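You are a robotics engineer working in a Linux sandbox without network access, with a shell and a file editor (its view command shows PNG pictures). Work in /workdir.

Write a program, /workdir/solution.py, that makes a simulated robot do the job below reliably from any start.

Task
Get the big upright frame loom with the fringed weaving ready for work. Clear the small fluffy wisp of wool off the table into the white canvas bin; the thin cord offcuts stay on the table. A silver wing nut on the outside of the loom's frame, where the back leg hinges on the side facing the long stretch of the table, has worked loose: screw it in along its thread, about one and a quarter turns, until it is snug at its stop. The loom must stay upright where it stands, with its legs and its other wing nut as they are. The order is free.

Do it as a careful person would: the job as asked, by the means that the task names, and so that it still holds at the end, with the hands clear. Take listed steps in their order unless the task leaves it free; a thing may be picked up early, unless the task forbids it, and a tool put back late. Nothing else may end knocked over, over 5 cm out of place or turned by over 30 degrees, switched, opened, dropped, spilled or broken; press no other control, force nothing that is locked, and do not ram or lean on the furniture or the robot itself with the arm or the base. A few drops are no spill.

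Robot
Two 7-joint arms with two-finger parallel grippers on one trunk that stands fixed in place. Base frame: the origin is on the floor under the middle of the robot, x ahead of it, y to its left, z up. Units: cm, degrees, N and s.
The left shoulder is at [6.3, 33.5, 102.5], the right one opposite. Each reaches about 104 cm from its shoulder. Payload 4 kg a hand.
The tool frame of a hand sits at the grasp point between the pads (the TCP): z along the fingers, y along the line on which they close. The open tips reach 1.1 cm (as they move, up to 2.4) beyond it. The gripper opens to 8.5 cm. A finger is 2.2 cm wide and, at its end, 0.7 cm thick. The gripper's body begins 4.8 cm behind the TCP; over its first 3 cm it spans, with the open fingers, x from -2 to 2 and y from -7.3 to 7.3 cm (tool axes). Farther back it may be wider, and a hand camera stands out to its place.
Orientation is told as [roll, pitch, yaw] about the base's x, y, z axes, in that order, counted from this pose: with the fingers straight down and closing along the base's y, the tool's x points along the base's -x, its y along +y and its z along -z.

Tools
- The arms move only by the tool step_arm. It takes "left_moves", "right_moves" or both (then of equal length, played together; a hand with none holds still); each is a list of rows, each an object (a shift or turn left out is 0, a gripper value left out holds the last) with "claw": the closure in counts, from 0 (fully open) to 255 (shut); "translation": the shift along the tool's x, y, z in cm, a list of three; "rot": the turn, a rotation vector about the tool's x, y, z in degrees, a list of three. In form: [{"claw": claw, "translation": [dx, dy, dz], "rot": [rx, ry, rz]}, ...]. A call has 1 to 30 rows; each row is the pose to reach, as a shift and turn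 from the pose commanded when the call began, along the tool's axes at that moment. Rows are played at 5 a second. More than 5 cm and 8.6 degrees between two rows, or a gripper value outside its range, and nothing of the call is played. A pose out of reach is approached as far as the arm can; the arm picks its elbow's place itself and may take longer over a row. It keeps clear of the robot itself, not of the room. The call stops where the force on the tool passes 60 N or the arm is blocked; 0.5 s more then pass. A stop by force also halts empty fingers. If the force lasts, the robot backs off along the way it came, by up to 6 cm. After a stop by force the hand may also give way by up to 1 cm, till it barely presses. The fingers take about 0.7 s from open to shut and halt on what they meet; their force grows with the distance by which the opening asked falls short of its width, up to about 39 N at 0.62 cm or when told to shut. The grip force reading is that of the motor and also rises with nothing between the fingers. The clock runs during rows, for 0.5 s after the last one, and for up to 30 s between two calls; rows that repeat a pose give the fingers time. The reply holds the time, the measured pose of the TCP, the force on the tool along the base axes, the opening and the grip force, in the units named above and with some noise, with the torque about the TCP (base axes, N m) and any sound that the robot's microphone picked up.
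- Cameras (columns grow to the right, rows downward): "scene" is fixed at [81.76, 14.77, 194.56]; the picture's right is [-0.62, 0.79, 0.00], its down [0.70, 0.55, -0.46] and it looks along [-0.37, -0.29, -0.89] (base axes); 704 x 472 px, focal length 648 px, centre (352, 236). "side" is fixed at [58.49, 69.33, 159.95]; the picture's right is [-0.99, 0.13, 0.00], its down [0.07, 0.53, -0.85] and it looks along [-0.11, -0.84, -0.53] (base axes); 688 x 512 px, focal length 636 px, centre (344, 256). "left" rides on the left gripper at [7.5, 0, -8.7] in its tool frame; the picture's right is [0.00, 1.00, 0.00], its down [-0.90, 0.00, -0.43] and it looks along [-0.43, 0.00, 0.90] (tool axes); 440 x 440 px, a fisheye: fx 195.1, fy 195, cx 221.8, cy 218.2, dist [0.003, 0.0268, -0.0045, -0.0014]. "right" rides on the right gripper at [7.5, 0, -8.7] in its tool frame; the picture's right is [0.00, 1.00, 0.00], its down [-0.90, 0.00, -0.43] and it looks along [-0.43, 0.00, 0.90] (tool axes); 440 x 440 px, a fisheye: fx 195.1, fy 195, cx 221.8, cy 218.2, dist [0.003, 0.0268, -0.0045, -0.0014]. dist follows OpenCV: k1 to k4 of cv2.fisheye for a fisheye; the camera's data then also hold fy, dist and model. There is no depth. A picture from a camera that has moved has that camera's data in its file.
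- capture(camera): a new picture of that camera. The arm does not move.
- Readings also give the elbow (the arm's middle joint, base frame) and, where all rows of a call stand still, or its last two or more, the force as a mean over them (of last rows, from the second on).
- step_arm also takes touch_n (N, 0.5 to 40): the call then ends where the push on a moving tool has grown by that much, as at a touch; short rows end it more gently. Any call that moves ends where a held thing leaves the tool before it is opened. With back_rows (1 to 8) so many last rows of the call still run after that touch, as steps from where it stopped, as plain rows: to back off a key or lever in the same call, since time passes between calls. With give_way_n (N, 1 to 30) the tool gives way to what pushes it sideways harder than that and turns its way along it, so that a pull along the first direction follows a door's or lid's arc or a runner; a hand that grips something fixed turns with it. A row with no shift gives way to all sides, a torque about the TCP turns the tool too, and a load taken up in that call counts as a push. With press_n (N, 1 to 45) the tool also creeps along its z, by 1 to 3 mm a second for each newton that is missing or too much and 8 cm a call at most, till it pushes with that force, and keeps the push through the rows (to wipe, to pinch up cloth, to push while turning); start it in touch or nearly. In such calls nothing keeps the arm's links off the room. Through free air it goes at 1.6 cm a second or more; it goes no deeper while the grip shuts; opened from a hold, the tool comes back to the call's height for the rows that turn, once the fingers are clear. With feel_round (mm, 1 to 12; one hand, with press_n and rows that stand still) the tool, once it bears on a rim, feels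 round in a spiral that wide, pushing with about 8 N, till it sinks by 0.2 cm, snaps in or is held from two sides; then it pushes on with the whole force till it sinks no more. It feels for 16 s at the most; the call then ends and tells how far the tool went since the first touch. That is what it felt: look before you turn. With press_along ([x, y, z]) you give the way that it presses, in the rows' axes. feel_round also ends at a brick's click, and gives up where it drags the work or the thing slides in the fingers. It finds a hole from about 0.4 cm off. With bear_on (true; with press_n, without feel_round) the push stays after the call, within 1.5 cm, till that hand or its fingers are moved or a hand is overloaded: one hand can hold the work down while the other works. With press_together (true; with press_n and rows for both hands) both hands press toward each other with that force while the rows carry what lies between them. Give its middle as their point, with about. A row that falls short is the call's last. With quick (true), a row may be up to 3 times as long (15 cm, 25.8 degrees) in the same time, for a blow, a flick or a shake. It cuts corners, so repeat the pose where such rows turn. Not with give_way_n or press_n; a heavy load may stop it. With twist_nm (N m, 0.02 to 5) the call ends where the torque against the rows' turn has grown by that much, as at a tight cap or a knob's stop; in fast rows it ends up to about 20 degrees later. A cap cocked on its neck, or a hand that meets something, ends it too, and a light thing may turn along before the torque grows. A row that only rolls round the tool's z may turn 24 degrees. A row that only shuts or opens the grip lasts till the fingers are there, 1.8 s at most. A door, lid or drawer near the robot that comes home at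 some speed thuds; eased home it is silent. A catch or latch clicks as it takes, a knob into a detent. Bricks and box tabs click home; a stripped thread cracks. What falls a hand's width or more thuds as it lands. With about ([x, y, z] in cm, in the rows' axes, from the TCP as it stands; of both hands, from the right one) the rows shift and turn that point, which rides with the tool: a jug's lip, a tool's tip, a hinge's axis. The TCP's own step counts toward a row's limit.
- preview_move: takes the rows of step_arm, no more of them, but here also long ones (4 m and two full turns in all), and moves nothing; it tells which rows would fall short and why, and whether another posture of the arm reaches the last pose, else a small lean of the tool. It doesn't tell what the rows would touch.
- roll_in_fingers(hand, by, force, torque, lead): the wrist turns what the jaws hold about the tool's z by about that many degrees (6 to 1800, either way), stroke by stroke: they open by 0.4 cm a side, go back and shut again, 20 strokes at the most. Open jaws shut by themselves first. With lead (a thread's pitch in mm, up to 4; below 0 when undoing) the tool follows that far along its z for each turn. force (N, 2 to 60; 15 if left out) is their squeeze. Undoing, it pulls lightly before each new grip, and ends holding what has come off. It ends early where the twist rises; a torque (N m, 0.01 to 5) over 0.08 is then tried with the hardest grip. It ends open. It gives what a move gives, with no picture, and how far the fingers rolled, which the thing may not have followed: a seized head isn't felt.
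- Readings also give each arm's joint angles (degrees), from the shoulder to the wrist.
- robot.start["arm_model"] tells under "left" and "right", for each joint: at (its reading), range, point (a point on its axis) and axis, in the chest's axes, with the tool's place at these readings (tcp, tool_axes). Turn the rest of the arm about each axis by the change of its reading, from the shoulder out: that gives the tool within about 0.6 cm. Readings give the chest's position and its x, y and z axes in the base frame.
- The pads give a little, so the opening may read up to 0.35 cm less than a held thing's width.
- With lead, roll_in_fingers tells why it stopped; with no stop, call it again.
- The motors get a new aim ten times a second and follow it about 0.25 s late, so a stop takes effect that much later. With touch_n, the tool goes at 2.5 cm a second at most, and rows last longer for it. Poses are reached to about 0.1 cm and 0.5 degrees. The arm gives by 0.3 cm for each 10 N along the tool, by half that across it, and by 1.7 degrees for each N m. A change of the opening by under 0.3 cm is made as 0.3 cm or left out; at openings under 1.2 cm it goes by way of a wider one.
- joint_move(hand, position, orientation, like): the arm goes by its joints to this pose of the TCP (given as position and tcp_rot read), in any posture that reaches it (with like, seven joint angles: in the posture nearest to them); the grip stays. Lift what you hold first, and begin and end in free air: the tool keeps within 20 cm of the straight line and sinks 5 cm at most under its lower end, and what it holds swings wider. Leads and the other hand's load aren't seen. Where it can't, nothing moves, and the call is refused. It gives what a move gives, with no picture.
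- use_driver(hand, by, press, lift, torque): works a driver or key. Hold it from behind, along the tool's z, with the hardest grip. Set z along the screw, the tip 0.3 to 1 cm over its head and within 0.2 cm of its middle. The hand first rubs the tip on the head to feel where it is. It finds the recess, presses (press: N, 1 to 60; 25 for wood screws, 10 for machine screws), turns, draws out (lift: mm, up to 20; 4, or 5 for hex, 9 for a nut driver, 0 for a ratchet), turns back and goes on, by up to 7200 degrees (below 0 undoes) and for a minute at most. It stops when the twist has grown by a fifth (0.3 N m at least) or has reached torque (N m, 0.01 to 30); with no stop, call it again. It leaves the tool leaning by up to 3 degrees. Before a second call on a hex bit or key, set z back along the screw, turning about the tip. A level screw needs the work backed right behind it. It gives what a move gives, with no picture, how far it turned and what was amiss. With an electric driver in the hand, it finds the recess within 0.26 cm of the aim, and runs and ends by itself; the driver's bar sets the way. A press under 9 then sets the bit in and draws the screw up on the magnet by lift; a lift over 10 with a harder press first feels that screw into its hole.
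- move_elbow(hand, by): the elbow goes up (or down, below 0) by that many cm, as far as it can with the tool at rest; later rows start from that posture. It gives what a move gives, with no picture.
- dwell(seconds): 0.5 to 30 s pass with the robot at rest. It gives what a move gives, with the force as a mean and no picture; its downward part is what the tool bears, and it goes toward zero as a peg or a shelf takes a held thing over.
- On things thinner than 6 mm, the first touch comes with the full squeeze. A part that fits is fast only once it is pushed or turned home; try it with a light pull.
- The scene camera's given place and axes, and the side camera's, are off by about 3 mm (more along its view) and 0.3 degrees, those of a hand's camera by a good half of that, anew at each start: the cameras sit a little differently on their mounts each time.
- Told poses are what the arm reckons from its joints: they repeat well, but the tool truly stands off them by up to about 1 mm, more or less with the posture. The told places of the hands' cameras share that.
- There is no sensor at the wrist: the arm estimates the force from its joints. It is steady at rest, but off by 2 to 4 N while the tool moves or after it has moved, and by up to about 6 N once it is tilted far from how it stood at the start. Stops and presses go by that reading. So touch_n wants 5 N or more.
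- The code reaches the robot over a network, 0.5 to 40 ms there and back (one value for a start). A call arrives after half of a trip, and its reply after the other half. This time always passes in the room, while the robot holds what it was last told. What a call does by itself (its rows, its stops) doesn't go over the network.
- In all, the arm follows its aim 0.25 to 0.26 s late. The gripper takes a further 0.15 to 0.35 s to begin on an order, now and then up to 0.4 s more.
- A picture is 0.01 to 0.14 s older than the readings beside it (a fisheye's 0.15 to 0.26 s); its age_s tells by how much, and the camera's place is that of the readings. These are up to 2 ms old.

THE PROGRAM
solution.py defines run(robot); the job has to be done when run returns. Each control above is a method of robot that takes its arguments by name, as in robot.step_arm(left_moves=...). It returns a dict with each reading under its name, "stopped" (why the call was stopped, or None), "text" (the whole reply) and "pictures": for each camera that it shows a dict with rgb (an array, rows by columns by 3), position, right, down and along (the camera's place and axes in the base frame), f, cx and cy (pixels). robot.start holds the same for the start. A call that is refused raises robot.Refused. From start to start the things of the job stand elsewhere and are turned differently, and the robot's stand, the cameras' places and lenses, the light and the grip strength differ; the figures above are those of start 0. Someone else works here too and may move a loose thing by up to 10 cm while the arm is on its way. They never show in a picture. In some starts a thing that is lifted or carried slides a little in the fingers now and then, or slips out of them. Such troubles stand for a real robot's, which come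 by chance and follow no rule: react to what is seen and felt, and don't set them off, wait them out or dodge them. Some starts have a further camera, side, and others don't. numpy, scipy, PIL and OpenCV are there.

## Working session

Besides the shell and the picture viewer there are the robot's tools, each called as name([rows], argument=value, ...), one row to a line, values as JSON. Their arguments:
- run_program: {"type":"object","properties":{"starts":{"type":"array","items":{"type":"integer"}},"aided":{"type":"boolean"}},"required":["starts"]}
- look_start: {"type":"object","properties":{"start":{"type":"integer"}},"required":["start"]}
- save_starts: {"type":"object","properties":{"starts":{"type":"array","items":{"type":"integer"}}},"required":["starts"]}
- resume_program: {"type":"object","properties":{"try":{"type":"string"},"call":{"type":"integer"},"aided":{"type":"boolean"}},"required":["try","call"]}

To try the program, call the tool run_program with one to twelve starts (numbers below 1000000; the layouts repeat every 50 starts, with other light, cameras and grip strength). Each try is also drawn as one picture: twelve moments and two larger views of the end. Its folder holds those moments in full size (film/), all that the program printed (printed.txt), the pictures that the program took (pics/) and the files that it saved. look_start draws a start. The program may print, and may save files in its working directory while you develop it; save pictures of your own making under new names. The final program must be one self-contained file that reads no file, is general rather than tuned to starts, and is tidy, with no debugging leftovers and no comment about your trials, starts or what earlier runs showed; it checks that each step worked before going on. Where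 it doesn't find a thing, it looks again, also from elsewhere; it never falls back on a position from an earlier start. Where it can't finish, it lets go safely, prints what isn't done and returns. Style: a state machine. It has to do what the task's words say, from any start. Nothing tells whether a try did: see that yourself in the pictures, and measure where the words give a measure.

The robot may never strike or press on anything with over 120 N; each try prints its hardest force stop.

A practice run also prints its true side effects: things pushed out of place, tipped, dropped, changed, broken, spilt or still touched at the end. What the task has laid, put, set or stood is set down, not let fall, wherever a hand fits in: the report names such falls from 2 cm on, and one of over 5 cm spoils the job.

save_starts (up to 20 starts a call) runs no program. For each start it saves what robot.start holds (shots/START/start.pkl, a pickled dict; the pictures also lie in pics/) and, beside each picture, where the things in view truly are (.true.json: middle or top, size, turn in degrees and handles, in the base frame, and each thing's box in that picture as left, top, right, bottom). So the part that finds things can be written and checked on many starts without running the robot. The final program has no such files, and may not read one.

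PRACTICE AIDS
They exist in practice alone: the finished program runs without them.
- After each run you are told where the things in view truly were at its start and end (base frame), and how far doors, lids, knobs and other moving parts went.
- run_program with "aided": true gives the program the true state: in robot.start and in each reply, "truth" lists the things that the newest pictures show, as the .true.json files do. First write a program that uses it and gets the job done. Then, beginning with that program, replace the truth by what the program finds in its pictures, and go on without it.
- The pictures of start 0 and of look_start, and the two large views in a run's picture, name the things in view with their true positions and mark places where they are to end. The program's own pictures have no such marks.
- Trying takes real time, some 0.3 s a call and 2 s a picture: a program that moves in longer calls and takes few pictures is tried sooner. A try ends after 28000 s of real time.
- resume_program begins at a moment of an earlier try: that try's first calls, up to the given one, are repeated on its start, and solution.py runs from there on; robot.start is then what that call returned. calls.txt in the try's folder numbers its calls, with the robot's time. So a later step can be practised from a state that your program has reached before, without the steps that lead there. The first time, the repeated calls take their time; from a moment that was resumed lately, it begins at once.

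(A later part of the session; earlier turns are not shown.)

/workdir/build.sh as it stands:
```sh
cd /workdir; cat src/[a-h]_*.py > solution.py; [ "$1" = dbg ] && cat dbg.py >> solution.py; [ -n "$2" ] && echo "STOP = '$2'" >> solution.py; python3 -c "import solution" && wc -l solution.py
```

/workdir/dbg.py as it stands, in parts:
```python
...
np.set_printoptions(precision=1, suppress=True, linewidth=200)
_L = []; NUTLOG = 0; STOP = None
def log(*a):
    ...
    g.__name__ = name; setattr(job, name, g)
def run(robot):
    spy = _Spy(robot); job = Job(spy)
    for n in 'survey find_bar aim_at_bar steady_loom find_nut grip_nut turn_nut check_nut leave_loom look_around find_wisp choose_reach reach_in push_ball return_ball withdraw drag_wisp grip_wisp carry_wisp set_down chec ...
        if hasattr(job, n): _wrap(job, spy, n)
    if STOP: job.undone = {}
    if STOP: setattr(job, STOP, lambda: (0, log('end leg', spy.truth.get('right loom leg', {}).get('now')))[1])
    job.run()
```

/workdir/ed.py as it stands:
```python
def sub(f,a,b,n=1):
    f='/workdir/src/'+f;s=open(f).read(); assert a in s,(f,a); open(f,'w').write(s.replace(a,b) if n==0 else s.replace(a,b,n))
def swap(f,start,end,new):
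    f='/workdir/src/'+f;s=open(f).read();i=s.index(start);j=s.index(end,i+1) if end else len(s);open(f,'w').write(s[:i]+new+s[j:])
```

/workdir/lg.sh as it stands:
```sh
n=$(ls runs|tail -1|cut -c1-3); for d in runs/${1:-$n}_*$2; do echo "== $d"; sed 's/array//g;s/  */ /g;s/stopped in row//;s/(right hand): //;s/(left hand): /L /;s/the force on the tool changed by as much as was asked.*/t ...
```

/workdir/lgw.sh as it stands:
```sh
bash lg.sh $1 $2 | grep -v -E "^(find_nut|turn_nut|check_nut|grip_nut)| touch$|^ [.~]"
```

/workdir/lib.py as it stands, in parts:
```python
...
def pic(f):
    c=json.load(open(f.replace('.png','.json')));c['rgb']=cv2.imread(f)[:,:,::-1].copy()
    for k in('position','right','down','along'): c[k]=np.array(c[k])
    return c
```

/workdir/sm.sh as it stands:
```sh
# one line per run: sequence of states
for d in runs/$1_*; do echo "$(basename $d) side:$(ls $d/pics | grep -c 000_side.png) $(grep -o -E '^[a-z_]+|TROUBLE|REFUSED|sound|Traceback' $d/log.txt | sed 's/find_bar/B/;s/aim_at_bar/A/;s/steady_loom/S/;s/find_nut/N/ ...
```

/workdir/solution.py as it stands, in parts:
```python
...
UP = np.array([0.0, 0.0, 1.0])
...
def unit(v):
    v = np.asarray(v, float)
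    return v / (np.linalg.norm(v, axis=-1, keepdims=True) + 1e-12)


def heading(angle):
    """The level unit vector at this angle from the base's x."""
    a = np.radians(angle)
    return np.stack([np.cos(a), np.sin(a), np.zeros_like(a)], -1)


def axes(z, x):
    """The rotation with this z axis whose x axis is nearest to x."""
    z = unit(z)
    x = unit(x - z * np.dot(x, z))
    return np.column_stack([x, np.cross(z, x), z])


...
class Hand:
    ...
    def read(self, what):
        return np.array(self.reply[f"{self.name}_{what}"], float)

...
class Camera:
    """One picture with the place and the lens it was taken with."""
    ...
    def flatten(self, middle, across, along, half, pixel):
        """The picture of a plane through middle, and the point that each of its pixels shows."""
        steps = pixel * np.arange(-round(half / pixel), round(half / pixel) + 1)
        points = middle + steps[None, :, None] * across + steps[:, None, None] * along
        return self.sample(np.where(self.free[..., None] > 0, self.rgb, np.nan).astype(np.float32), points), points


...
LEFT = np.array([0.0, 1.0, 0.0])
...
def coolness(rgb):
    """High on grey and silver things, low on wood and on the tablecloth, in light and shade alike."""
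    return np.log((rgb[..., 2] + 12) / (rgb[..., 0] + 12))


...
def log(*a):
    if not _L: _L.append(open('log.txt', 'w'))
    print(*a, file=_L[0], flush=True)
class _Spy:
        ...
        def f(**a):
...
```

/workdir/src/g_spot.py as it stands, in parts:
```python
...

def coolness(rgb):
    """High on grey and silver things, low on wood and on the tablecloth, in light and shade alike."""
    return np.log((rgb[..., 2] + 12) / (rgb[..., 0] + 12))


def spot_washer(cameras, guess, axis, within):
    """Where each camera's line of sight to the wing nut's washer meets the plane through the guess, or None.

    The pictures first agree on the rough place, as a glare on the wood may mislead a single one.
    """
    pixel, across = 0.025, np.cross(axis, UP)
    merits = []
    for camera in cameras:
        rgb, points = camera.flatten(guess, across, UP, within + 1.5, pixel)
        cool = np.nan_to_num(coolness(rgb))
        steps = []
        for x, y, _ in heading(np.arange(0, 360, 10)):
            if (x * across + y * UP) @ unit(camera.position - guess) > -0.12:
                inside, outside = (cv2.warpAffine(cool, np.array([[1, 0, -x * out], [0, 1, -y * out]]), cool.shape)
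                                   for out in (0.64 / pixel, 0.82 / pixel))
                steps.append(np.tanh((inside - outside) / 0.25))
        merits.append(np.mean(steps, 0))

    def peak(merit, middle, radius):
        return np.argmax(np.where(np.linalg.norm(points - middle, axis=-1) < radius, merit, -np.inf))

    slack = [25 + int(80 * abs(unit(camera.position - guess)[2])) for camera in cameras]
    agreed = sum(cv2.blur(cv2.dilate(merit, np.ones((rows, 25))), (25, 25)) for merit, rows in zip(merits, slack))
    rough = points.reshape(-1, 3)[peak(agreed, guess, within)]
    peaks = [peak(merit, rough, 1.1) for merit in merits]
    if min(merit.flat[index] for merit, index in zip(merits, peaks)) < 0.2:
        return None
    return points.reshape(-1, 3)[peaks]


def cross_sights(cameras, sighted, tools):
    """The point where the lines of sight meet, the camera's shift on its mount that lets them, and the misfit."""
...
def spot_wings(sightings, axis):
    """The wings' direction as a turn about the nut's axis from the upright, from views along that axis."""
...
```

View /tmp/b.png

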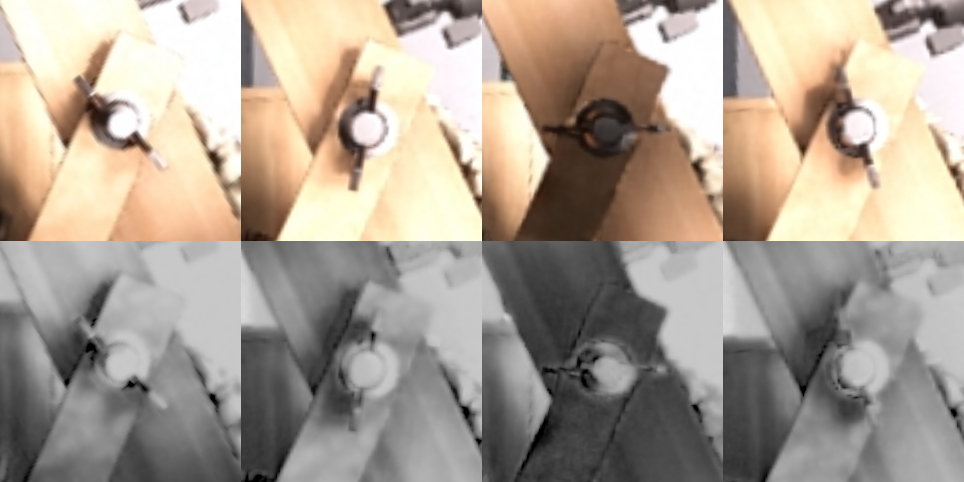

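```bash
cd /workdir; cat > t_wash.py <<'EOF'
import glob,re,pickle,os,sys
from lib import *
from solution import *
M=np.array([[0,1,0],[-.9,0,-.43],[-.43,0,.9]])
def data():
    out=[]
    for d in sorted(glob.glob('runs/*_start*')):
        if int(d[5:8])<38 or not os.path.exists(d+'/log.txt'): continue
        t=open(d+'/log.txt').read()
        rows=re.findall(r'^(find_nut|check_nut) #.* true ([-\d.]+) (\[[^]]*\])',t,re.M)
        if not rows or sum(r[0]=='find_nut' for r in rows)>1: continue
        fs=sorted(glob.glob(d+'/pics/*_left.png'))[1:]
        rows=[rows[0]]*4+rows[1:]
        out.append((d[5:],[(Camera(pic(f)),np.array(eval(r[2])),float(r[1])) for f,r in zip(fs,rows)]))
    return out
pixel=0.025; across=np.cross(LEFT,UP)
def merit(camera,guess,kind):
    rgb,points=camera.flatten(guess,across,UP,2.3,pixel)
    lay=np.nan_to_num(np.dstack([coolness(rgb),np.log(rgb[...,2]+12),np.log(rgb[...,0]+12)]))
    steps=[]
    for x,y,_ in heading(np.arange(0,360,10)):
        if (x*across+y*UP)@unit(camera.position-guess)>-0.12:
            i,o=(cv2.warpAffine(lay,np.array([[1,0,-x*out],[0,1,-y*out]]),lay.shape[:2]) for out in (0.64/pixel,0.82/pixel))
            steps.append(i-o)
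    s=np.array(steps); return {k:f(s) for k,f in kind.items()},points
T=np.tanh
K={'cool':lambda s:T(s[...,0]/.25).mean(0),
 'cool.12':lambda s:T(s[...,0]/.12).mean(0),
 'max':lambda s:np.maximum(T(s[...,0]/.25),T(np.abs(s[...,1])/.6)).mean(0),
 'sum':lambda s:(T(s[...,0]/.25)+.5*T(np.abs(s[...,1])/.4)).mean(0),
 'dark':lambda s:T((s[...,0]+np.maximum(-s[...,2],0)*.4)/.25).mean(0),
 'dark2':lambda s:T((s[...,0]+np.maximum(-s[...,2],0)*.4)/.15).mean(0),
 'dark3':lambda s:T((s[...,0]-s[...,2]*.3)/.2).mean(0),
 'abs':lambda s:T((s[...,0]+np.abs(s[...,1])*.4)/.2).mean(0)}
if __name__=='__main__':
    R={k:[] for k in K}; names=[]; P={k:[] for k in K}
    for name,views in data():
        views=[views[1],views[3]]+views[4:]
        res={k:[] for k in K}; tools=[]
        for cam,p,a in views:
            m,pts=merit(cam,p,K); tool=cam.axes.T@M; near=np.linalg.norm(pts-p,axis=-1)<1.1
            for k in K:
                i=np.argmax(np.where(near,m[k],-9)); res[k].append((pts.reshape(-1,3)[i]-p)@tool[:,:2]); P[k].append(m[k].flat[i])
        ref=np.median(np.concatenate([res[k] for k in K]),0)
        for k in K: R[k]+=list(np.linalg.norm(np.array(res[k])-ref,axis=1))
        names+=['%s.%d'%(name,i) for i in range(len(views))]
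    for k in K:
        r=np.array(R[k]); print(k,len(r),'rms %.3f p90 %.2f'%(np.sqrt((r**2).mean()),np.percentile(r,90)),'minmerit %.2f'%min(P[k]),[(names[i][4:],round(float(r[i]),2)) for i in np.argsort(-r)[:4]])
EOF
OMP_NUM_THREADS=1 python3 t_wash.py
```

```text
cool 127 rms 0.163 p90 0.25 minmerit 0.34 [('start104.1', 0.47), ('start102.2', 0.45), ('start101.1', 0.41), ('start103.4', 0.37)]
cool.12 127 rms 0.160 p90 0.24 minmerit 0.53 [('start104.1', 0.47), ('start101.1', 0.43), ('start101.4', 0.35), ('start103.4', 0.35)]
max 127 rms 0.148 p90 0.23 minmerit 0.49 [('start104.1', 0.52), ('start105.4', 0.34), ('start103.4', 0.34), ('start101.4', 0.34)]
sum 127 rms 0.153 p90 0.24 minmerit 0.56 [('start104.1', 0.44), ('start101.1', 0.39), ('start103.4', 0.35), ('start101.4', 0.33)]
dark 127 rms 0.146 p90 0.22 minmerit 0.46 [('start104.1', 0.44), ('start105.4', 0.34), ('start101.1', 0.34), ('start101.4', 0.33)]
dark2 127 rms 0.149 p90 0.23 minmerit 0.63 [('start104.1', 0.46), ('start105.4', 0.34), ('start101.1', 0.34), ('start101.4', 0.33)]
dark3 127 rms 0.147 p90 0.23 minmerit 0.49 [('start104.1', 0.46), ('start105.4', 0.34), ('start101.1', 0.34), ('start101.4', 0.33)]
abs 127 rms 0.149 p90 0.24 minmerit 0.63 [('start104.1', 0.46), ('start101.1', 0.36), ('start103.4', 0.35), ('start101.4', 0.33)]
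```

```bash
cd /workdir; cat > t_wash2.py <<'EOF'
from t_wash import *
R={k:[] for k in K}; names=[]
for name,views in data():
    res={k:[] for k in K}; A=[]
    for cam,p,a in views:
        m,pts=merit(cam,p,K); tool=cam.axes.T@M; near=np.linalg.norm(pts-p,axis=-1)<1.1
        s=unit(p-cam.position)
        A.append(np.c_[np.eye(3)[:,[0,2]],tool[:,:2],s/abs(s[1])][[0,2]])
        for k in K:
            i=np.argmax(np.where(near,m[k],-9)); res[k].append((pts.reshape(-1,3)[i]-p)[[0,2]])
    A=np.vstack(A); y=np.median([np.ravel(res[k]) for k in K],0); w=np.ones(len(y))
    for _ in range(20):
        x=np.linalg.lstsq(A*w[:,None],y*w,rcond=None)[0]; w=1/np.sqrt(np.abs(y-A@x)+.03)
    for k in K: R[k]+=list(np.linalg.norm((np.ravel(res[k])-A@x).reshape(-1,2),axis=1))
    names+=['%s.%d'%(name,i) for i in range(len(views))]
    if name[-3:] in('104','101','102'): print(name,x.round(2))
for k in K:
    r=np.array(R[k]); print(k,len(r),'rms %.3f p90 %.2f'%(np.sqrt((r**2).mean()),np.percentile(r,90)),[(names[i][9:],round(float(r[i]),2)) for i in np.argsort(-r)[:5]])
EOF
OMP_NUM_THREADS=1 python3 t_wash2.py
```

```text
049_start101 [-0.2  0.1  0.  -0.1 -0.1]
049_start102 [-0.   0.   0.  -0.1 -0. ]
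049_start104 [-0.2  0.1 -0.   0.1  0.2]
cool 169 rms 0.080 p90 0.10 [('102.4', 0.4), ('85.4', 0.27), ('70.0', 0.21), ('102.6', 0.2), ('75.6', 0.17)]
cool.12 169 rms 0.078 p90 0.11 [('85.4', 0.23), ('75.6', 0.2), ('102.6', 0.19), ('70.0', 0.19), ('111.6', 0.15)]
max 169 rms 0.090 p90 0.08 [('104.3', 0.9), ('70.0', 0.2), ('109.0', 0.15), ('75.6', 0.14), ('103.6', 0.12)]
sum 169 rms 0.068 p90 0.10 [('85.4', 0.28), ('85.3', 0.19), ('102.6', 0.18), ('70.0', 0.18), ('75.6', 0.17)]
dark 169 rms 0.058 p90 0.08 [('70.0', 0.18), ('85.4', 0.15), ('75.6', 0.14), ('101.5', 0.11), ('13.2', 0.11)]
dark2 169 rms 0.062 p90 0.09 [('70.0', 0.18), ('75.6', 0.14), ('13.2', 0.13), ('101.5', 0.11), ('5.7', 0.11)]
dark3 169 rms 0.060 p90 0.09 [('70.0', 0.18), ('85.4', 0.16), ('75.6', 0.14), ('101.5', 0.11), ('13.2', 0.11)]
abs 169 rms 0.061 p90 0.09 [('70.0', 0.18), ('75.6', 0.14), ('103.6', 0.12), ('101.5', 0.11), ('13.7', 0.11)]
```

```bash
cd /workdir; cat > /tmp/e.py <<'EOF'
from ed import *
sub('g_spot.py', '''def coolness(rgb):
    """High on grey and silver things, low on wood and on the tablecloth, in light and shade alike."""
    return np.log((rgb[..., 2] + 12) / (rgb[..., 0] + 12))
''', '''def steeliness(rgb):
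    """High on grey and silver things, the more so where they are dark; low on wood, even in a glare."""
    return np.log(rgb[..., 2] + 12) - 1.3 * np.log(rgb[..., 0] + 12)
''')
sub('g_spot.py', 'cool = np.nan_to_num(coolness(rgb))', 'steel = steeliness(np.nan_to_num(rgb))')
sub('g_spot.py', 'cv2.warpAffine(cool, np.array([[1, 0, -x * out], [0, 1, -y * out]]), cool.shape)', 'cv2.warpAffine(steel, np.array([[1, 0, -x * out], [0, 1, -y * out]]), steel.shape)')
sub('g_spot.py', 'np.tanh((inside - outside) / 0.25))', 'np.tanh((inside - outside) / 0.2))')
EOF
PYTHONPATH=. python3 /tmp/e.py; bash build.sh dbg
cat > t_nut.py <<'EOF'
import sys,glob,json,re,os;from lib import *
from solution import *
np.set_printoptions(precision=2,suppress=True,linewidth=170)
M=np.array([[0,1,0],[-.9,0,-.43],[-.43,0,.9]]);E=[];W=[]
for run in sorted(glob.glob('runs/0*')):
    if int(run[5:8])<21 or not os.path.exists(run+'/log.txt'): continue
    t=open(run+'/log.txt').read()
    m=re.findall(r'^find_nut #.* true ([-\d.]+) (\[[^]]*\])',t,re.M); fs=sorted(glob.glob(f'{run}/pics/*_left.png'))[1:]
    if not m or len(fs)<4 or 'steady_loom' not in t: continue
    nut=np.array(eval(m[0][1]));cs=[Camera(pic(f)) for f in fs[:4]];tools=[c.axes.T@M for c in cs]
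    for off in ([0,0,0],[1.5,.4,.3],[-1.2,-.4,-.5]):
        w=spot_washer(cs,nut+off,LEFT,2.5)
        if w is None: print(run,off,'none'); continue
        p,_,mis=cross_sights(cs,w,tools);e=p-nut;wg=spot_wings(zip(cs[1::2],w[1::2]),LEFT);E.append(np.r_[e,mis,wg])
        if np.hypot(e[0],e[2])>.3 or mis>.2 or abs(wg-150)>10: print(run,off,e,'%.2f'%mis,wg)
    if int(run[5:8])>=38:
        for f,(a,p) in zip(fs[4:],re.findall(r'^check_nut #.* true ([-\d.]+) (\[[^]]*\])',t,re.M)):
            c=[Camera(pic(f))];w=spot_washer(c,np.array(eval(p)),LEFT,.8);W.append(((spot_wings(zip(c,w),LEFT)-150+450-float(a)+90)%180-90,run[9:]))
E=np.array(E);print(len(E),E.mean(0),E.std(0));w=np.array([x[0] for x in W]);print(w.mean(),w.std(),sorted(W)[:3],sorted(W)[-3:])
EOF
OMP_NUM_THREADS=1 python3 t_nut.py | sed 's/np.float64//g'
```

```text
1511 solution.py
63 [  0.01  -0.04   0.06   0.06 153.24] [0.1  0.21 0.04 0.02 2.24]
2.977647058823534 4.919573785235235 [((-11.5), 'start103'), ((-9.600000000000023), 'start6'), ((-7.300000000000011), 'start114')] [((11.199999999999989), 'start107'), ((11.399999999999977), 'start83'), ((12.300000000000011), 'start75')]
```

```bash
cd /workdir; sed -e 's/if int(run\[5:8\])<21 or/if not 21<=int(run[5:8])<29 or/' -e "s/m=re.findall(r'^find_nut.*re.M);/m=[(0,str(load(int(run.split('start')[1]))[1]['left wing nut']['pivot']))];/" -e '$d' t_nut.py > t_nut2.py; echo 'E=np.array(E);print(len(E),E.mean(0),E.std(0))' >> t_nut2.py; OMP_NUM_THREADS=1 python3 t_nut2.py; ls shots | wc -l; for s in $(ls shots); do [ -f shots/$s/pics/000_side.png ] || echo -n "$s "; done; ls shots/0/pics
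```

```text
66 [ -0.09   0.06   0.04   0.06 153.97] [0.1  0.17 0.06 0.02 1.95]
40
000_left.json
000_left.png
000_left.true.json
000_right.json
000_right.png
000_right.true.json
000_scene.json
000_scene.png
000_scene.true.json
000_side.json
000_side.png
000_side.true.json
```

```bash
cd /workdir; python3 - <<'EOF'
s=open('dbg.py').read()
s=s.replace("def run(robot):\n","def run(robot):\n    if NOSIDE: robot.start['pictures'].pop('side', None)\n").replace("STOP = None","STOP = None; NOSIDE = 1")
open('dbg.py','w').write(s)
EOF
bash build.sh dbg
```

```text
1512 solution.py
```

run_program(starts=[731215,482266,915317,260468,577019,343821,128922,864574], aided=true)

```text
start 731215: the program ran to its end; ended at 279 s after 191 calls; force stops 0; side effects: none; picture: runs/050_start731215/film.png
truly, at the start (base frame, cm): wisp of wool middle [70.1, -26.9, 76.1], turned -146.0 degrees; left wing nut middle [51.4, -18.8, 112.8], turned to 450.0 degrees (shut 0.0, open 450.0); chunky yarn ball middle [47.2, 5.2, 91.8], turned -90.0 degrees; frame loom middle [46.8, -42.5, 102.8], turned -90.0 degrees; left loom leg middle [59.0, -19.9, 95.0], turned to 48.0 degrees (shut 0.0, open 80.0); canvas storage bin middle [47.1, 12.8, 86.5], turned -90.0 degrees; coil of white roving middle [46.6, 9.8, 82.5], turned -90.0 degrees; cotton warp spool middle [37.6, -7.3, 82.5], turned -90.0 degrees; cotton fringe cord middle [32.2, -28.1, 80.8]; cotton fringe cord middle [32.3, -29.0, 81.0]; cotton fringe cord middle [32.0, -26.3, 80.3]; cotton fringe cord middle [31.8, -24.3, 79.8]; cotton fringe cord middle [32.1, -31.1, 80.9]
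truly, at the end (base frame, cm): wisp of wool middle [45.9, 12.1, 90.2], turned 65.0 degrees; left wing nut middle [51.1, -18.8, 112.7], turned to -0.0 degrees (shut 0.0, open 450.0); chunky yarn ball middle [47.2, 5.3, 91.8], turned -90.0 degrees; left loom leg middle [58.9, -19.8, 94.9], turned to 48.6 degrees (shut 0.0, open 80.0); coil of white roving middle [46.6, 9.8, 82.5], turned -90.0 degrees; canvas storage bin middle [47.1, 12.8, 86.5], turned -90.0 degrees; bundle of black silk middle [74.7, 17.9, 96.4], turned -110.0 degrees; cotton warp spool middle [37.6, -7.3, 82.5], turned -90.0 degrees; bundle of olive silk middle [83.4, 12.1, 97.6], turned -70.0 degrees; cord offcut middle [54.1, -5.2, 75.4]; bamboo cane middle [38.0, -1.7, 75.6], turned -90.0 degrees; cord offcut middle [56.8, -6.5, 75.3]; cord offcut middle [52.1, -10.4, 75.4]; cord offcut middle [61.8, 0.2, 75.1]; cord offcut middle [48.8, -11.7, 75.4]; cord offcut middle [59.1, -8.6, 75.5]
truly, parts that move: left wing nut turns from 0 (shut) to 450 (open) degrees: 450 at the start, -0.1 to 450 on the way, -0 at the end; left loom leg turns from 0 (shut) to 80 (open) degrees: 48 at the start, 47.7 to 48.6 on the way, 48.6 at the end; right loom leg turns from 0 (shut) to 80 (open) degrees: 48 at the start, 48 to 48.6 on the way, 48.6 at the end; right wing nut turns from 0 (shut) to 450 (open) degrees: 120 at the start, 120 to 120 on the way, 120 at the end

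start 482266: the program ran to its end; ended at 271 s after 190 calls; force stops 0; side effects: none; picture: runs/050_start482266/film.png
truly, at the start (base frame, cm): wisp of wool middle [83.6, -25.8, 76.1], turned -108.0 degrees; left wing nut middle [56.4, -18.8, 112.8], turned to 450.0 degrees (shut 0.0, open 450.0); chunky yarn ball middle [52.2, 5.2, 91.8], turned -90.0 degrees; frame loom middle [51.8, -42.5, 102.8], turned -90.0 degrees; left loom leg middle [64.0, -19.9, 95.0], turned to 48.0 degrees (shut 0.0, open 80.0); cotton warp spool middle [42.6, -7.3, 82.5], turned -90.0 degrees; canvas storage bin middle [52.1, 12.8, 86.5], turned -90.0 degrees; coil of white roving middle [51.6, 9.8, 82.5], turned -90.0 degrees; cotton fringe cord middle [37.2, -28.1, 80.8]; cotton fringe cord middle [37.0, -26.3, 80.3]; cotton fringe cord middle [36.8, -24.3, 79.8]; cotton fringe cord middle [37.3, -29.0, 81.0]
truly, at the end (base frame, cm): wisp of wool middle [52.2, 12.2, 90.2], turned 98.0 degrees; left wing nut middle [56.3, -18.7, 112.7], turned to -0.0 degrees (shut 0.0, open 450.0); chunky yarn ball middle [52.2, 5.2, 91.8], turned -90.0 degrees; left loom leg middle [64.0, -19.8, 95.0], turned to 48.1 degrees (shut 0.0, open 80.0); coil of white roving middle [51.6, 9.8, 82.5], turned -90.0 degrees; canvas storage bin middle [52.1, 12.8, 86.5], turned -90.0 degrees; bundle of black silk middle [79.7, 17.9, 96.4], turned -110.0 degrees; cotton warp spool middle [42.6, -7.3, 82.5], turned -90.0 degrees; bundle of olive silk middle [88.4, 12.0, 97.6], turned -70.0 degrees; cord offcut middle [59.1, -5.2, 75.4]; bamboo cane middle [43.0, -1.7, 75.6], turned -90.0 degrees; cord offcut middle [61.8, -6.5, 75.3]; cord offcut middle [66.8, 0.2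, 75.1]; cord offcut middle [57.1, -10.5, 75.4]; cord offcut middle [53.8, -11.7, 75.4]; cord offcut middle [64.1, -8.6, 75.5]
truly, parts that move: left wing nut turns from 0 (shut) to 450 (open) degrees: 450 at the start, -0.1 to 450 on the way, -0 at the end; left loom leg turns from 0 (shut) to 80 (open) degrees: 48 at the start, 48 to 48.1 on the way, 48.1 at the end; right loom leg turns from 0 (shut) to 80 (open) degrees: 48 at the start, 48 to 48.1 on the way, 48.1 at the end; right wing nut turns from 0 (shut) to 450 (open) degrees: 120 at the start, 120 to 120 on the way, 120 at the end

start 915317: the program ran to its end; ended at 270 s after 188 calls; force stops 0; side effects: none; picture: runs/050_start915317/film.png
truly, at the start (base frame, cm): wisp of wool middle [82.1, -25.9, 76.1], turned 143.0 degrees; left wing nut middle [61.4, -23.8, 112.8], turned to 450.0 degrees (shut 0.0, open 450.0); chunky yarn ball middle [57.2, 0.2, 91.8], turned -90.0 degrees; frame loom middle [56.8, -47.5, 102.8], turned -90.0 degrees; cotton warp spool middle [47.6, -12.3, 82.5], turned -90.0 degrees
truly, at the end (base frame, cm): wisp of wool middle [56.5, 7.1, 90.2], turned -57.0 degrees; left wing nut middle [61.6, -23.7, 112.7], turned to -0.0 degrees (shut 0.0, open 450.0); chunky yarn ball middle [57.2, 0.2, 91.8], turned -90.0 degrees; left loom leg middle [69.4, -24.8, 94.9], turned to 48.8 degrees (shut 0.0, open 80.0); coil of white roving middle [56.6, 4.8, 82.5], turned -90.0 degrees; canvas storage bin middle [57.1, 7.8, 86.5], turned -90.0 degrees; bundle of black silk middle [84.6, 12.9, 96.4], turned -110.0 degrees; cotton warp spool middle [47.6, -12.3, 82.5], turned -90.0 degrees; bundle of olive silk middle [93.4, 7.0, 97.6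], turned -70.0 degrees; cord offcut middle [64.1, -10.2, 75.4]; bamboo cane middle [48.0, -6.7, 75.6], turned -90.0 degrees; cord offcut middle [66.8, -11.5, 75.3]; cord offcut middle [62.1, -15.5, 75.4]; cord offcut middle [71.8, -4.8, 75.1]; cord offcut middle [58.8, -16.7, 75.4]; cord offcut middle [69.1, -13.6, 75.5]
truly, parts that move: left wing nut turns from 0 (shut) to 450 (open) degrees: 450 at the start, -0.2 to 450 on the way, -0 at the end; left loom leg turns from 0 (shut) to 80 (open) degrees: 48 at the start, 47.6 to 48.8 on the way, 48.8 at the end; right loom leg turns from 0 (shut) to 80 (open) degrees: 48 at the start, 47.7 to 48.8 on the way, 48.8 at the end; right wing nut turns from 0 (shut) to 450 (open) degrees: 120 at the start, 120 to 120 on the way, 120 at the end

start 260468: the program ran to its end; ended at 273 s after 191 calls; force stops 0; side effects: none; picture: runs/050_start260468/film.png
truly, at the start (base frame, cm): wisp of wool middle [76.1, -24.2, 76.1], turned 135.0 degrees; left wing nut middle [56.4, -18.8, 112.8], turned to 450.0 degrees (shut 0.0, open 450.0); chunky yarn ball middle [52.2, 5.2, 91.8], turned -90.0 degrees; frame loom middle [51.8, -42.5, 102.8], turned -90.0 degrees; left loom leg middle [64.0, -19.9, 95.0], turned to 48.0 degrees (shut 0.0, open 80.0); canvas storage bin middle [52.1, 12.8, 86.5], turned -90.0 degrees; coil of white roving middle [51.6, 9.8, 82.5], turned -90.0 degrees; cotton fringe cord middle [37.2, -28.1, 80.8]; cotton fringe cord middle [37.3, -29.0, 81.0]; cotton fringe cord middle [37.0, -26.3, 80.3]; cotton fringe cord middle [36.8, -24.3, 79.8]; cotton fringe cord middle [37.1, -31.1, 80.9]; cotton warp spool middle [42.6, -7.3, 82.5], turned -90.0 degrees
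truly, at the end (base frame, cm): wisp of wool middle [51.6, 12.1, 90.2], turned -81.0 degrees; left wing nut middle [56.1, -18.6, 112.7], turned to -0.0 degrees (shut 0.0, open 450.0); chunky yarn ball middle [52.2, 5.0, 91.8], turned -90.0 degrees; left loom leg middle [63.9, -19.7, 95.0], turned to 48.5 degrees (shut 0.0, open 80.0); coil of white roving middle [51.6, 9.8, 82.5], turned -90.0 degrees; canvas storage bin middle [52.1, 12.8, 86.5], turned -90.0 degrees; bundle of black silk middle [79.7, 17.9, 96.4], turned -110.0 degrees; cotton warp spool middle [42.6, -7.3, 82.5], turned -90.0 degrees; bundle of olive silk middle [88.4, 12.0, 97.6], turned -70.0 degrees; cord offcut middle [59.1, -5.2, 75.4]; bamboo cane middle [43.0, -1.7, 75.6], turned -90.0 degrees; cord offcut middle [61.8, -6.5, 75.3]; cord offcut middle [66.8, 0.2, 75.1]; cord offcut middle [57.1, -10.5, 75.4]; cord offcut middle [53.8, -11.7, 75.4]; cord offcut middle [64.1, -8.6, 75.5]
truly, parts that move: left wing nut turns from 0 (shut) to 450 (open) degrees: 450 at the start, -0.1 to 450 on the way, -0 at the end; left loom leg turns from 0 (shut) to 80 (open) degrees: 48 at the start, 48 to 48.5 on the way, 48.5 at the end; right loom leg turns from 0 (shut) to 80 (open) degrees: 48 at the start, 48 to 48.5 on the way, 48.5 at the end; right wing nut turns from 0 (shut) to 450 (open) degrees: 120 at the start, 120 to 120 on the way, 120 at the end

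start 577019: the program ran to its end; ended at 311 s after 201 calls; force stops 0; side effects: none; picture: runs/050_start577019/film.png
truly, at the start (base frame, cm): wisp of wool middle [78.0, -23.2, 76.1], turned 7.0 degrees; left wing nut middle [61.4, -13.8, 112.8], turned to 450.0 degrees (shut 0.0, open 450.0); chunky yarn ball middle [57.2, 10.2, 91.8], turned -90.0 degrees; frame loom middle [56.8, -37.5, 102.8], turned -90.0 degrees
truly, at the end (base frame, cm): wisp of wool middle [56.8, 17.5, 90.2], turned 147.0 degrees; left wing nut middle [61.3, -13.8, 112.7], turned to -0.0 degrees (shut 0.0, open 450.0); chunky yarn ball middle [57.2, 10.2, 91.8], turned -90.0 degrees; left loom leg middle [69.1, -14.8, 94.9], turned to 48.6 degrees (shut 0.0, open 80.0); coil of white roving middle [56.6, 14.8, 82.5], turned -90.0 degrees; canvas storage bin middle [57.1, 17.8, 86.5], turned -90.0 degrees; bundle of black silk middle [84.7, 22.9, 96.4], turned -110.0 degrees; cotton warp spool middle [47.6, -2.3, 82.5], turned -90.0 degrees; bundle of olive silk middle [93.4, 17.0, 97.6], turned -70.0 degrees; cord offcut middle [64.1, -0.2, 75.4]; bamboo cane middle [48.0, 3.3, 75.6], turned -90.0 degrees; cord offcut middle [66.8, -1.5, 75.3]; cord offcut middle [62.1, -5.5, 75.4]; cord offcut middle [71.8, 5.2, 75.1]; cord offcut middle [58.8, -6.7, 75.4]; cord offcut middle [69.1, -3.6, 75.5]
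truly, parts that move: left wing nut turns from 0 (shut) to 450 (open) degrees: 450 at the start, -0.1 to 450 on the way, -0 at the end; left loom leg turns from 0 (shut) to 80 (open) degrees: 48 at the start, 47.3 to 48.6 on the way, 48.6 at the end; right loom leg turns from 0 (shut) to 80 (open) degrees: 48 at the start, 47.6 to 48.6 on the way, 48.6 at the end; right wing nut turns from 0 (shut) to 450 (open) degrees: 120 at the start, 120 to 120 on the way, 120 at the end

start 343821: the program ran to its end; ended at 400 s after 240 calls; force stops 0; side effects: none; picture: runs/050_start343821/film.png
truly, at the start (base frame, cm): wisp of wool middle [94.9, -16.4, 76.1], turned 42.0 degrees; left wing nut middle [56.4, -23.8, 112.8], turned to 450.0 degrees (shut 0.0, open 450.0); chunky yarn ball middle [52.2, 0.2, 91.8], turned -90.0 degrees; frame loom middle [51.8, -47.5, 102.8], turned -90.0 degrees; left loom leg middle [64.0, -24.9, 95.0], turned to 48.0 degrees (shut 0.0, open 80.0); cotton warp spool middle [42.6, -12.3, 82.5], turned -90.0 degrees; canvas storage bin middle [52.1, 7.8, 86.5], turned -90.0 degrees; coil of white roving middle [51.6, 4.8, 82.5], turned -90.0 degrees
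truly, at the end (base frame, cm): wisp of wool middle [51.3, 7.9, 90.2], turned 108.0 degrees; left wing nut middle [56.3, -23.8, 112.7], turned to -0.0 degrees (shut 0.0, open 450.0); left loom leg middle [64.0, -24.8, 95.0], turned to 48.3 degrees (shut 0.0, open 80.0); chunky yarn ball middle [52.2, 0.2, 91.8], turned -90.0 degrees; bundle of black silk middle [79.6, 12.9, 96.4], turned -110.0 degrees; bundle of olive silk middle [88.4, 7.0, 97.6], turned -70.0 degrees; coil of white roving middle [51.6, 4.8, 82.5], turned -90.0 degrees; canvas storage bin middle [52.1, 7.8, 86.5], turned -90.0 degrees; cord offcut middle [64.1, -13.6, 75.5]; cord offcut middle [61.8, -11.5, 75.3]; cord offcut middle [59.1, -10.2, 75.4]; ball of cotton rope middle [82.5, -16.6, 80.7], turned -97.0 degrees; cord offcut middle [66.8, -4.8, 75.1]; cotton warp spool middle [42.6, -12.3, 82.5], turned -90.0 degrees; cord offcut middle [57.1, -15.5, 75.4]; cord offcut middle [53.8, -16.7, 75.4]
truly, parts that move: left wing nut turns from 0 (shut) to 450 (open) degrees: 450 at the start, -0.1 to 450 on the way, -0 at the end; left loom leg turns from 0 (shut) to 80 (open) degrees: 48 at the start, 48 to 48.3 on the way, 48.3 at the end; right loom leg turns from 0 (shut) to 80 (open) degrees: 48 at the start, 48 to 48.3 on the way, 48.3 at the end; right wing nut turns from 0 (shut) to 450 (open) degrees: 120 at the start, 120 to 120 on the way, 120 at the end
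Not done: the rope ball is not back in its place (4 tries to push the rope ball back failed).

start 128922: the program ran to its end; ended at 246 s after 189 calls; force stops 0; side effects: none; picture: runs/050_start128922/film.png
truly, at the start (base frame, cm): wisp of wool middle [84.9, -16.8, 76.1], turned -158.0 degrees; left wing nut middle [56.4, -13.8, 112.8], turned to 450.0 degrees (shut 0.0, open 450.0); frame loom middle [51.8, -37.5, 102.8], turned -90.0 degrees; chunky yarn ball middle [52.2, 10.2, 91.8], turned -90.0 degrees; left loom leg middle [64.0, -14.9, 95.0], turned to 48.0 degrees (shut 0.0, open 80.0); canvas storage bin middle [52.1, 17.8, 86.5], turned -90.0 degrees; coil of white roving middle [51.6, 14.8, 82.5], turned -90.0 degrees
truly, at the end (base frame, cm): wisp of wool middle [76.7, -22.9, 76.9], turned -103.0 degrees; left wing nut middle [58.4, -13.7, 112.1], turned to 222.4 degrees (shut 0.0, open 450.0); chunky yarn ball middle [52.2, 10.2, 91.8], turned -90.0 degrees; coil of white roving middle [51.6, 14.8, 82.5], turned -90.0 degrees; canvas storage bin middle [52.1, 17.8, 86.5], turned -90.0 degrees; left loom leg middle [66.8, -15.0, 94.6], turned to 52.8 degrees (shut 0.0, open 80.0); bundle of black silk middle [79.7, 22.9, 96.4], turned -110.0 degrees; cotton warp spool middle [42.6, -2.3, 82.5], turned -90.0 degrees; bundle of olive silk middle [88.4, 17.0, 97.6], turned -70.0 degrees; cord offcut middle [59.1, -0.2, 75.4]; bamboo cane middle [43.0, 3.3, 75.6], turned -90.0 degrees; cord offcut middle [61.8, -1.5, 75.3]; cord offcut middle [66.8, 5.2, 75.1]; cord offcut middle [57.1, -5.5, 75.4]; cord offcut middle [53.8, -6.7, 75.4]; cord offcut middle [64.1, -3.6, 75.5]
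truly, parts that move: left wing nut turns from 0 (shut) to 450 (open) degrees: 450 at the start, 222.4 to 450 on the way, 222.4 at the end; left loom leg turns from 0 (shut) to 80 (open) degrees: 48 at the start, 46.8 to 52.8 on the way, 52.8 at the end; right loom leg turns from 0 (shut) to 80 (open) degrees: 48 at the start, 48 to 52.8 on the way, 52.8 at the end; right wing nut turns from 0 (shut) to 450 (open) degrees: 120 at the start, 120 to 120 on the way, 120 at the end
Not done: the wing nut is not screwed home (4 tries to find the wing nut failed).
Not done: the wisp is not in the bin (it is not to be seen on the table).

start 864574: the program ran to its end; ended at 264 s after 186 calls; force stops 0; side effects: none; picture: runs/050_start864574/film.png
truly, at the start (base frame, cm): wisp of wool middle [83.8, -26.7, 76.1], turned 101.0 degrees; left wing nut middle [56.4, -18.8, 112.8], turned to 450.0 degrees (shut 0.0, open 450.0); chunky yarn ball middle [52.2, 5.2, 91.8], turned -90.0 degrees; frame loom middle [51.8, -42.5, 102.8], turned -90.0 degrees; left loom leg middle [64.0, -19.9, 95.0], turned to 48.0 degrees (shut 0.0, open 80.0); cotton warp spool middle [42.6, -7.3, 82.5], turned -90.0 degrees; canvas storage bin middle [52.1, 12.8, 86.5], turned -90.0 degrees; coil of white roving middle [51.6, 9.8, 82.5], turned -90.0 degrees; cotton fringe cord middle [37.2, -28.1, 80.8]; cotton fringe cord middle [37.0, -26.3, 80.3]; cotton fringe cord middle [36.8, -24.3, 79.8]; cotton fringe cord middle [37.3, -29.0, 81.0]
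truly, at the end (base frame, cm): wisp of wool middle [51.5, 12.5, 90.2], turned -83.0 degrees; left wing nut middle [56.5, -18.8, 112.8], turned to -0.0 degrees (shut 0.0, open 450.0); chunky yarn ball middle [52.2, 5.2, 91.8], turned -90.0 degrees; left loom leg middle [64.2, -19.9, 95.0], turned to 48.0 degrees (shut 0.0, open 80.0); coil of white roving middle [51.6, 9.8, 82.5], turned -90.0 degrees; canvas storage bin middle [52.1, 12.8, 86.5], turned -90.0 degrees; bundle of black silk middle [79.7, 17.9, 96.4], turned -110.0 degrees; cotton warp spool middle [42.6, -7.3, 82.5], turned -90.0 degrees; bundle of olive silk middle [88.4, 12.0, 97.6], turned -70.0 degrees; cord offcut middle [59.1, -5.2, 75.4]; bamboo cane middle [43.0, -1.7, 75.6], turned -90.0 degrees; cord offcut middle [61.8, -6.5, 75.3]; cord offcut middle [66.8, 0.2, 75.1]; cord offcut middle [57.1, -10.5, 75.4]; cord offcut middle [64.1, -8.6, 75.5]; cord offcut middle [53.8, -11.7, 75.4]
truly, parts that move: left wing nut turns from 0 (shut) to 450 (open) degrees: 450 at the start, -0.1 to 450 on the way, -0 at the end; left loom leg turns from 0 (shut) to 80 (open) degrees: 48 at the start, 48 to 48 on the way, 48 at the end; right loom leg turns from 0 (shut) to 80 (open) degrees: 48 at the start, 48 to 48 on the way, 48 at the end; right wing nut turns from 0 (shut) to 450 (open) degrees: 120 at the start, 120 to 120 on the way, 120 at the end
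```

```bash
cd /workdir; bash sm.sh 050; cut -c1-190 runs/050_start128922/log.txt | sed 's/  */ /g'; bash lgw.sh 050 start343821 | cut -c1-150
```

```text
050_start128922 side:1 BASNgtcgtcNNNTROUBLEN|FrGsoundCTROUBLEF  [-0.14, 0.04, 0.0] 339.9 222.4 
050_start260468 side:1 BASNgtcgtcgtcgtc|FrGCDkFb  [-0.39, -0.03, 0.0] 345.1 236.0 137.1 -0.1 
050_start343821 side:1 BASNgtcgtcgtcgtc|Fr(push)wFrGCDkFbr(push)wbbbTROUBLEb  [-0.01, 0.04, 0.0] 340.5 229.0 132.3 -0.1 
050_start482266 side:1 BASNgtcgtcgtcgtc|FrGCDkFb  [0.01, -0.02, 0.0] 337.3 229.2 131.2 -0.1 
050_start577019 side:1 BASNgtcgtcgtcgtc|Fr(drag)wFrGCDkFb  [0.45, -0.0, 0.0] 334.2 226.3 131.1 -0.1 
050_start731215 side:1 BASNgtcgtcgtcgtc|FrGCDkFb  [0.11, -0.03, 0.0] 334.7 225.4 127.4 -0.1 
050_start864574 side:1 BASNgtcgtcgtcgtc|FrGCDkFb  [-0.24, -0.01, 0.0] 339.9 228.3 129.5 -0.1 
050_start915317 side:1 BASNgtcgtcgtcgtc|FrGREFUSEDCDkFb  [0.19, -0.01, 0.0] 337.5 226.5 127.0 -0.1 
survey #0 t0 cpu2 loom[ 56.9 -14.3]-0 m0.71 bin[51.8 18. ]1 m0.79 rope b[83. -4.3]0 m0.80 spool[43. -2.4]0 m0.64
find_bar #10 t16 cpu2 err [-0.14, 0.12, 0.0]
aim_at_bar #13 t19 cpu0 err [-0.14, 0.04, 0.0]
 ~ 32 right loom leg [48.3] F [ 0.4 -0.1 -0.3] [-6.6 -2. -4. ] T [ 2.5 0.8 -0.5]
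steady_loom #32 t33 cpu0 [ 58.7 -58.5 122.7] w1.88 at [57.89, -58.51, 122.97] leg 48.3
 ~ 33 left loom leg [48.3] F [0.6 3.3 0.5] [-6. -3. -4.] T [-1.6 0.8 2. ]
find_nut #51 t57 cpu2 [56.28, -14.22, 112.81] wg -154 turned 0 true 450.0 [56.3, -14.2, 112.7]
grip_nut #56 t63 cpu0 w0.88 so 2.75 at [ 56.3 -11.4 112.8]
turn_nut #62 t70 cpu0 wg -49 turned 105 true 339.9 [56.4, -14.2, 112.7]
check_nut #65 t72 cpu0 [56.43, -14.22, 113.33] wg -20 turned 134 true 339.9 [56.4, -14.2, 112.7]
grip_nut #70 t80 cpu0 w0.88 so 2.75 at [ 56.5 -11.4 113.3]
 ~ 71 left loom leg [48.8] F [0.1 1.7 2.2] [-5. -3.2 -3.9] T [ 8.3 0.1 -3. ]
 ~ 71 right loom leg [48.8] F [0.1 1.7 2.2] [-5. -3.2 -3.9] T [ 8.3 0.1 -3. ]
 ~ 72 left loom leg [49.1] F [-0.1 0.5 -0.3] [-4.9 -2.4 -3. ] T [ 6.3 -0.9 -1.7]
 ~ 72 right loom leg [49.1] F [-0.1 0.5 -0.3] [-4.9 -2.4 -3. ] T [ 6.3 -0.9 -1.7]
 ~ 73 left loom leg [47.2] F [-0.6 1.8 -2.2] [-6. -2.8 -4.4] T [10.9 -0.3 0.6]
 ~ 73 right loom leg [48.] F [-0.6 1.8 -2.2] [-6. -2.8 -4.4] T [10.9 -0.3 0.6]
 ~ 73 frame loom [ 52.1 -37.3 102.9] F [-0.6 1.8 -2.2] [-6. -2.8 -4.4] T [10.9 -0.3 0.6]
 ~ 74 left loom leg [46.8] F [-0.8 0.8 -0.8] [-4.3 -3. -4.3] T [10.6 -0.8 -1.3]
 ~ 75 left loom leg [48.7] F [ 0.6 -0.8 1.6] [-2.5 1. -3.9] T [ 9.4 -0.7 1. ]
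 ~ 75 right loom leg [48.6] F [ 0.6 -0.8 1.6] [-2.5 1. -3.9] T [ 9.4 -0.7 1. ]
 ~ 76 left loom leg [49.] F [ 0.8 -0.1 1.2] [-5.4 0.4 -4.2] T [ 7.7 -2.1 -0.6]
 ~ 76 right loom leg [49.] F [ 0.8 -0.1 1.2] [-5.4 0.4 -4.2] T [ 7.7 -2.1 -0.6]
turn_nut #76 t87 cpu0 wg -110 turned 224 true 222.4 [57.3, -14.2, 112.6]
check_nut #79 t90 cpu0 [56.43, -14.22, 113.33] wg -98 turned 236 true 222.4 [57.1, -14.1, 112.7]
find_nut #95 t107 cpu0 [56.43, -14.22, 113.33] wg -98 turned 236 true 222.4 [57.2, -14.1, 112.6]
find_nut #111 t125 cpu0 [56.43, -14.22, 113.33] wg -98 turned 236 true 222.4 [57.2, -14.1, 112.6]
find_nut #127 t144 cpu0 [56.43, -14.22, 113.33] wg -98 turned 236 true 222.4 [57.2, -14.1, 112.6]
 TROUBLE 4 tries to find the wing nut failed
find_nut #127 t144 cpu0 [56.43, -14.22, 113.33] wg -98 turned 236 true 222.4 [57.2, -14.1, 112.6]
 ~ 129 left loom leg [52.8] F [1. 1.8 2.7] [-5.1 0.3 -4.5] T [10.3 -0.8 -2.2]
 ~ 129 right loom leg [52.8] F [1. 1.8 2.7] [-5.1 0.3 -4.5] T [10.3 -0.8 -2.2]
 ~ 129 frame loom [ 52.9 -37.3 102.3] F [1. 1.8 2.7] [-5.1 0.3 -4.5] T [10.3 -0.8 -2.2]
leave_loom #131 t151 cpu0 
look_around #144 t177 cpu3 loom[ 56.3 -14.2]-0 m0.00 bin[51.8 18. ]1 m0.79 rope b[83. -4.3]0 m0.80 spool[43. -2.4]0 m0.64 round [86.3 26.9]0 m0.75 square[ 85.1 -53.7]-4 m0.68
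find_wisp #152 t194 cpu4 [ 84.9 -16.7] 22 m0.93 lit13 true [84.9, -16.8, 76.1] -158.0 0
choose_reach #152 t194 cpu3 w8.4 grip_wisp room [1.2 1.5 1.8 1.9 3. 4.5]
reach_in #160 t211 cpu0 
grip_wisp #167 t218 cpu0 at [ 82.9 -15.5 89.2] w3.56 true [83.5, -17.2, 86.7] -155.0 18
 ! 170 joint_move stopped (right hand): the held thing left the tool; the commanded pose is now the measured one
 sound 170 thud
carry_wisp #173 t228 cpu3 at [ 77.1 -13.1 105.3] w0.00 true [76.7, -22.9, 76.9] -103.0 90
 TROUBLE it is not to be seen on the table
find_wisp #187 t244 cpu3 true [76.7, -22.9, 76.9] -103.0 90
finish #189 t246 cpu0 
== runs/050_start343821
find_bar #10 t17 cpu3 err [-0.02, 0.18, 0.0]
aim_at_bar #13 t19 err [-0.01, 0.04, 0.0]
find_wisp #143 t193 cpu5 [ 94.8 -16.4] 38 m0.91 lit15 true [94.9, -16.4, 76.1] 42.0 0
choose_reach #143 t193 cpu27 w4.7 push_ball room [1.1 0.8 0.9 1.7 2.9 4.3]
reach_in #149 t235 
push_ball #150 t239 ball [ 76.8 -11. ] true [77.2, -11.1, 80.7] -89.0 0
withdraw #151 t241 
find_wisp #157 t248 [ 94.8 -16.3] 38 m0.97 lit4 ball [ 77.1 -10.8] true [77.2, -11.1, 80.7] -89.0 0 true [94.9, -16.4, 76.1] 42.0 0
choose_reach #157 t248 cpu3 w6.3 grip_wisp room [2.9 3.1 3.7 4.1 4.5 4.6]
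reach_in #167 t271 cpu2 
grip_wisp #173 t279 at [ 86.7 -18.6 92. ] w1.77 true [88.3, -19.2, 90.4] -2.0 12
carry_wisp #180 t292 cpu4 at [ 51.2 7. 107. ] w1.77 true [51.1, 8.1, 105.0] 108.0 13
set_down #187 t306 at [ 51.1 7.1 107. ] w5.13 true [51.3, 7.9, 90.2] 108.0 0
find_wisp #203 t328 cpu2 ball [ 77.1 -10.9] true [77.2, -11.1, 80.7] -89.0 0 true [51.3, 7.9, 90.2] 108.0 0
return_ball #208 t332 cpu7 ball [ 77.1 -10.8] true [77.2, -11.1, 80.7] -89.0 0
reach_in #213 t350 
push_ball #215 t356 ball [ 83.2 -13.8] true [82.5, -16.6, 80.7] -97.0 0
withdraw #216 t358 
return_ball #223 t366 cpu10 ball [ 82.3 -16.4] true [82.5, -16.6, 80.7] -97.0 0
return_ball #228 t377 cpu8 ball [ 82.3 -16.4] true [82.5, -16.6, 80.7] -97.0 0
return_ball #233 t388 cpu8 ball [ 82.3 -16.4] true [82.5, -16.6, 80.7] -97.0 0
 TROUBLE 4 tries to push the rope ball back failed
return_ball #238 t398 ball [ 82.4 -16.4] true [82.5, -16.6, 80.7] -97.0 0
```

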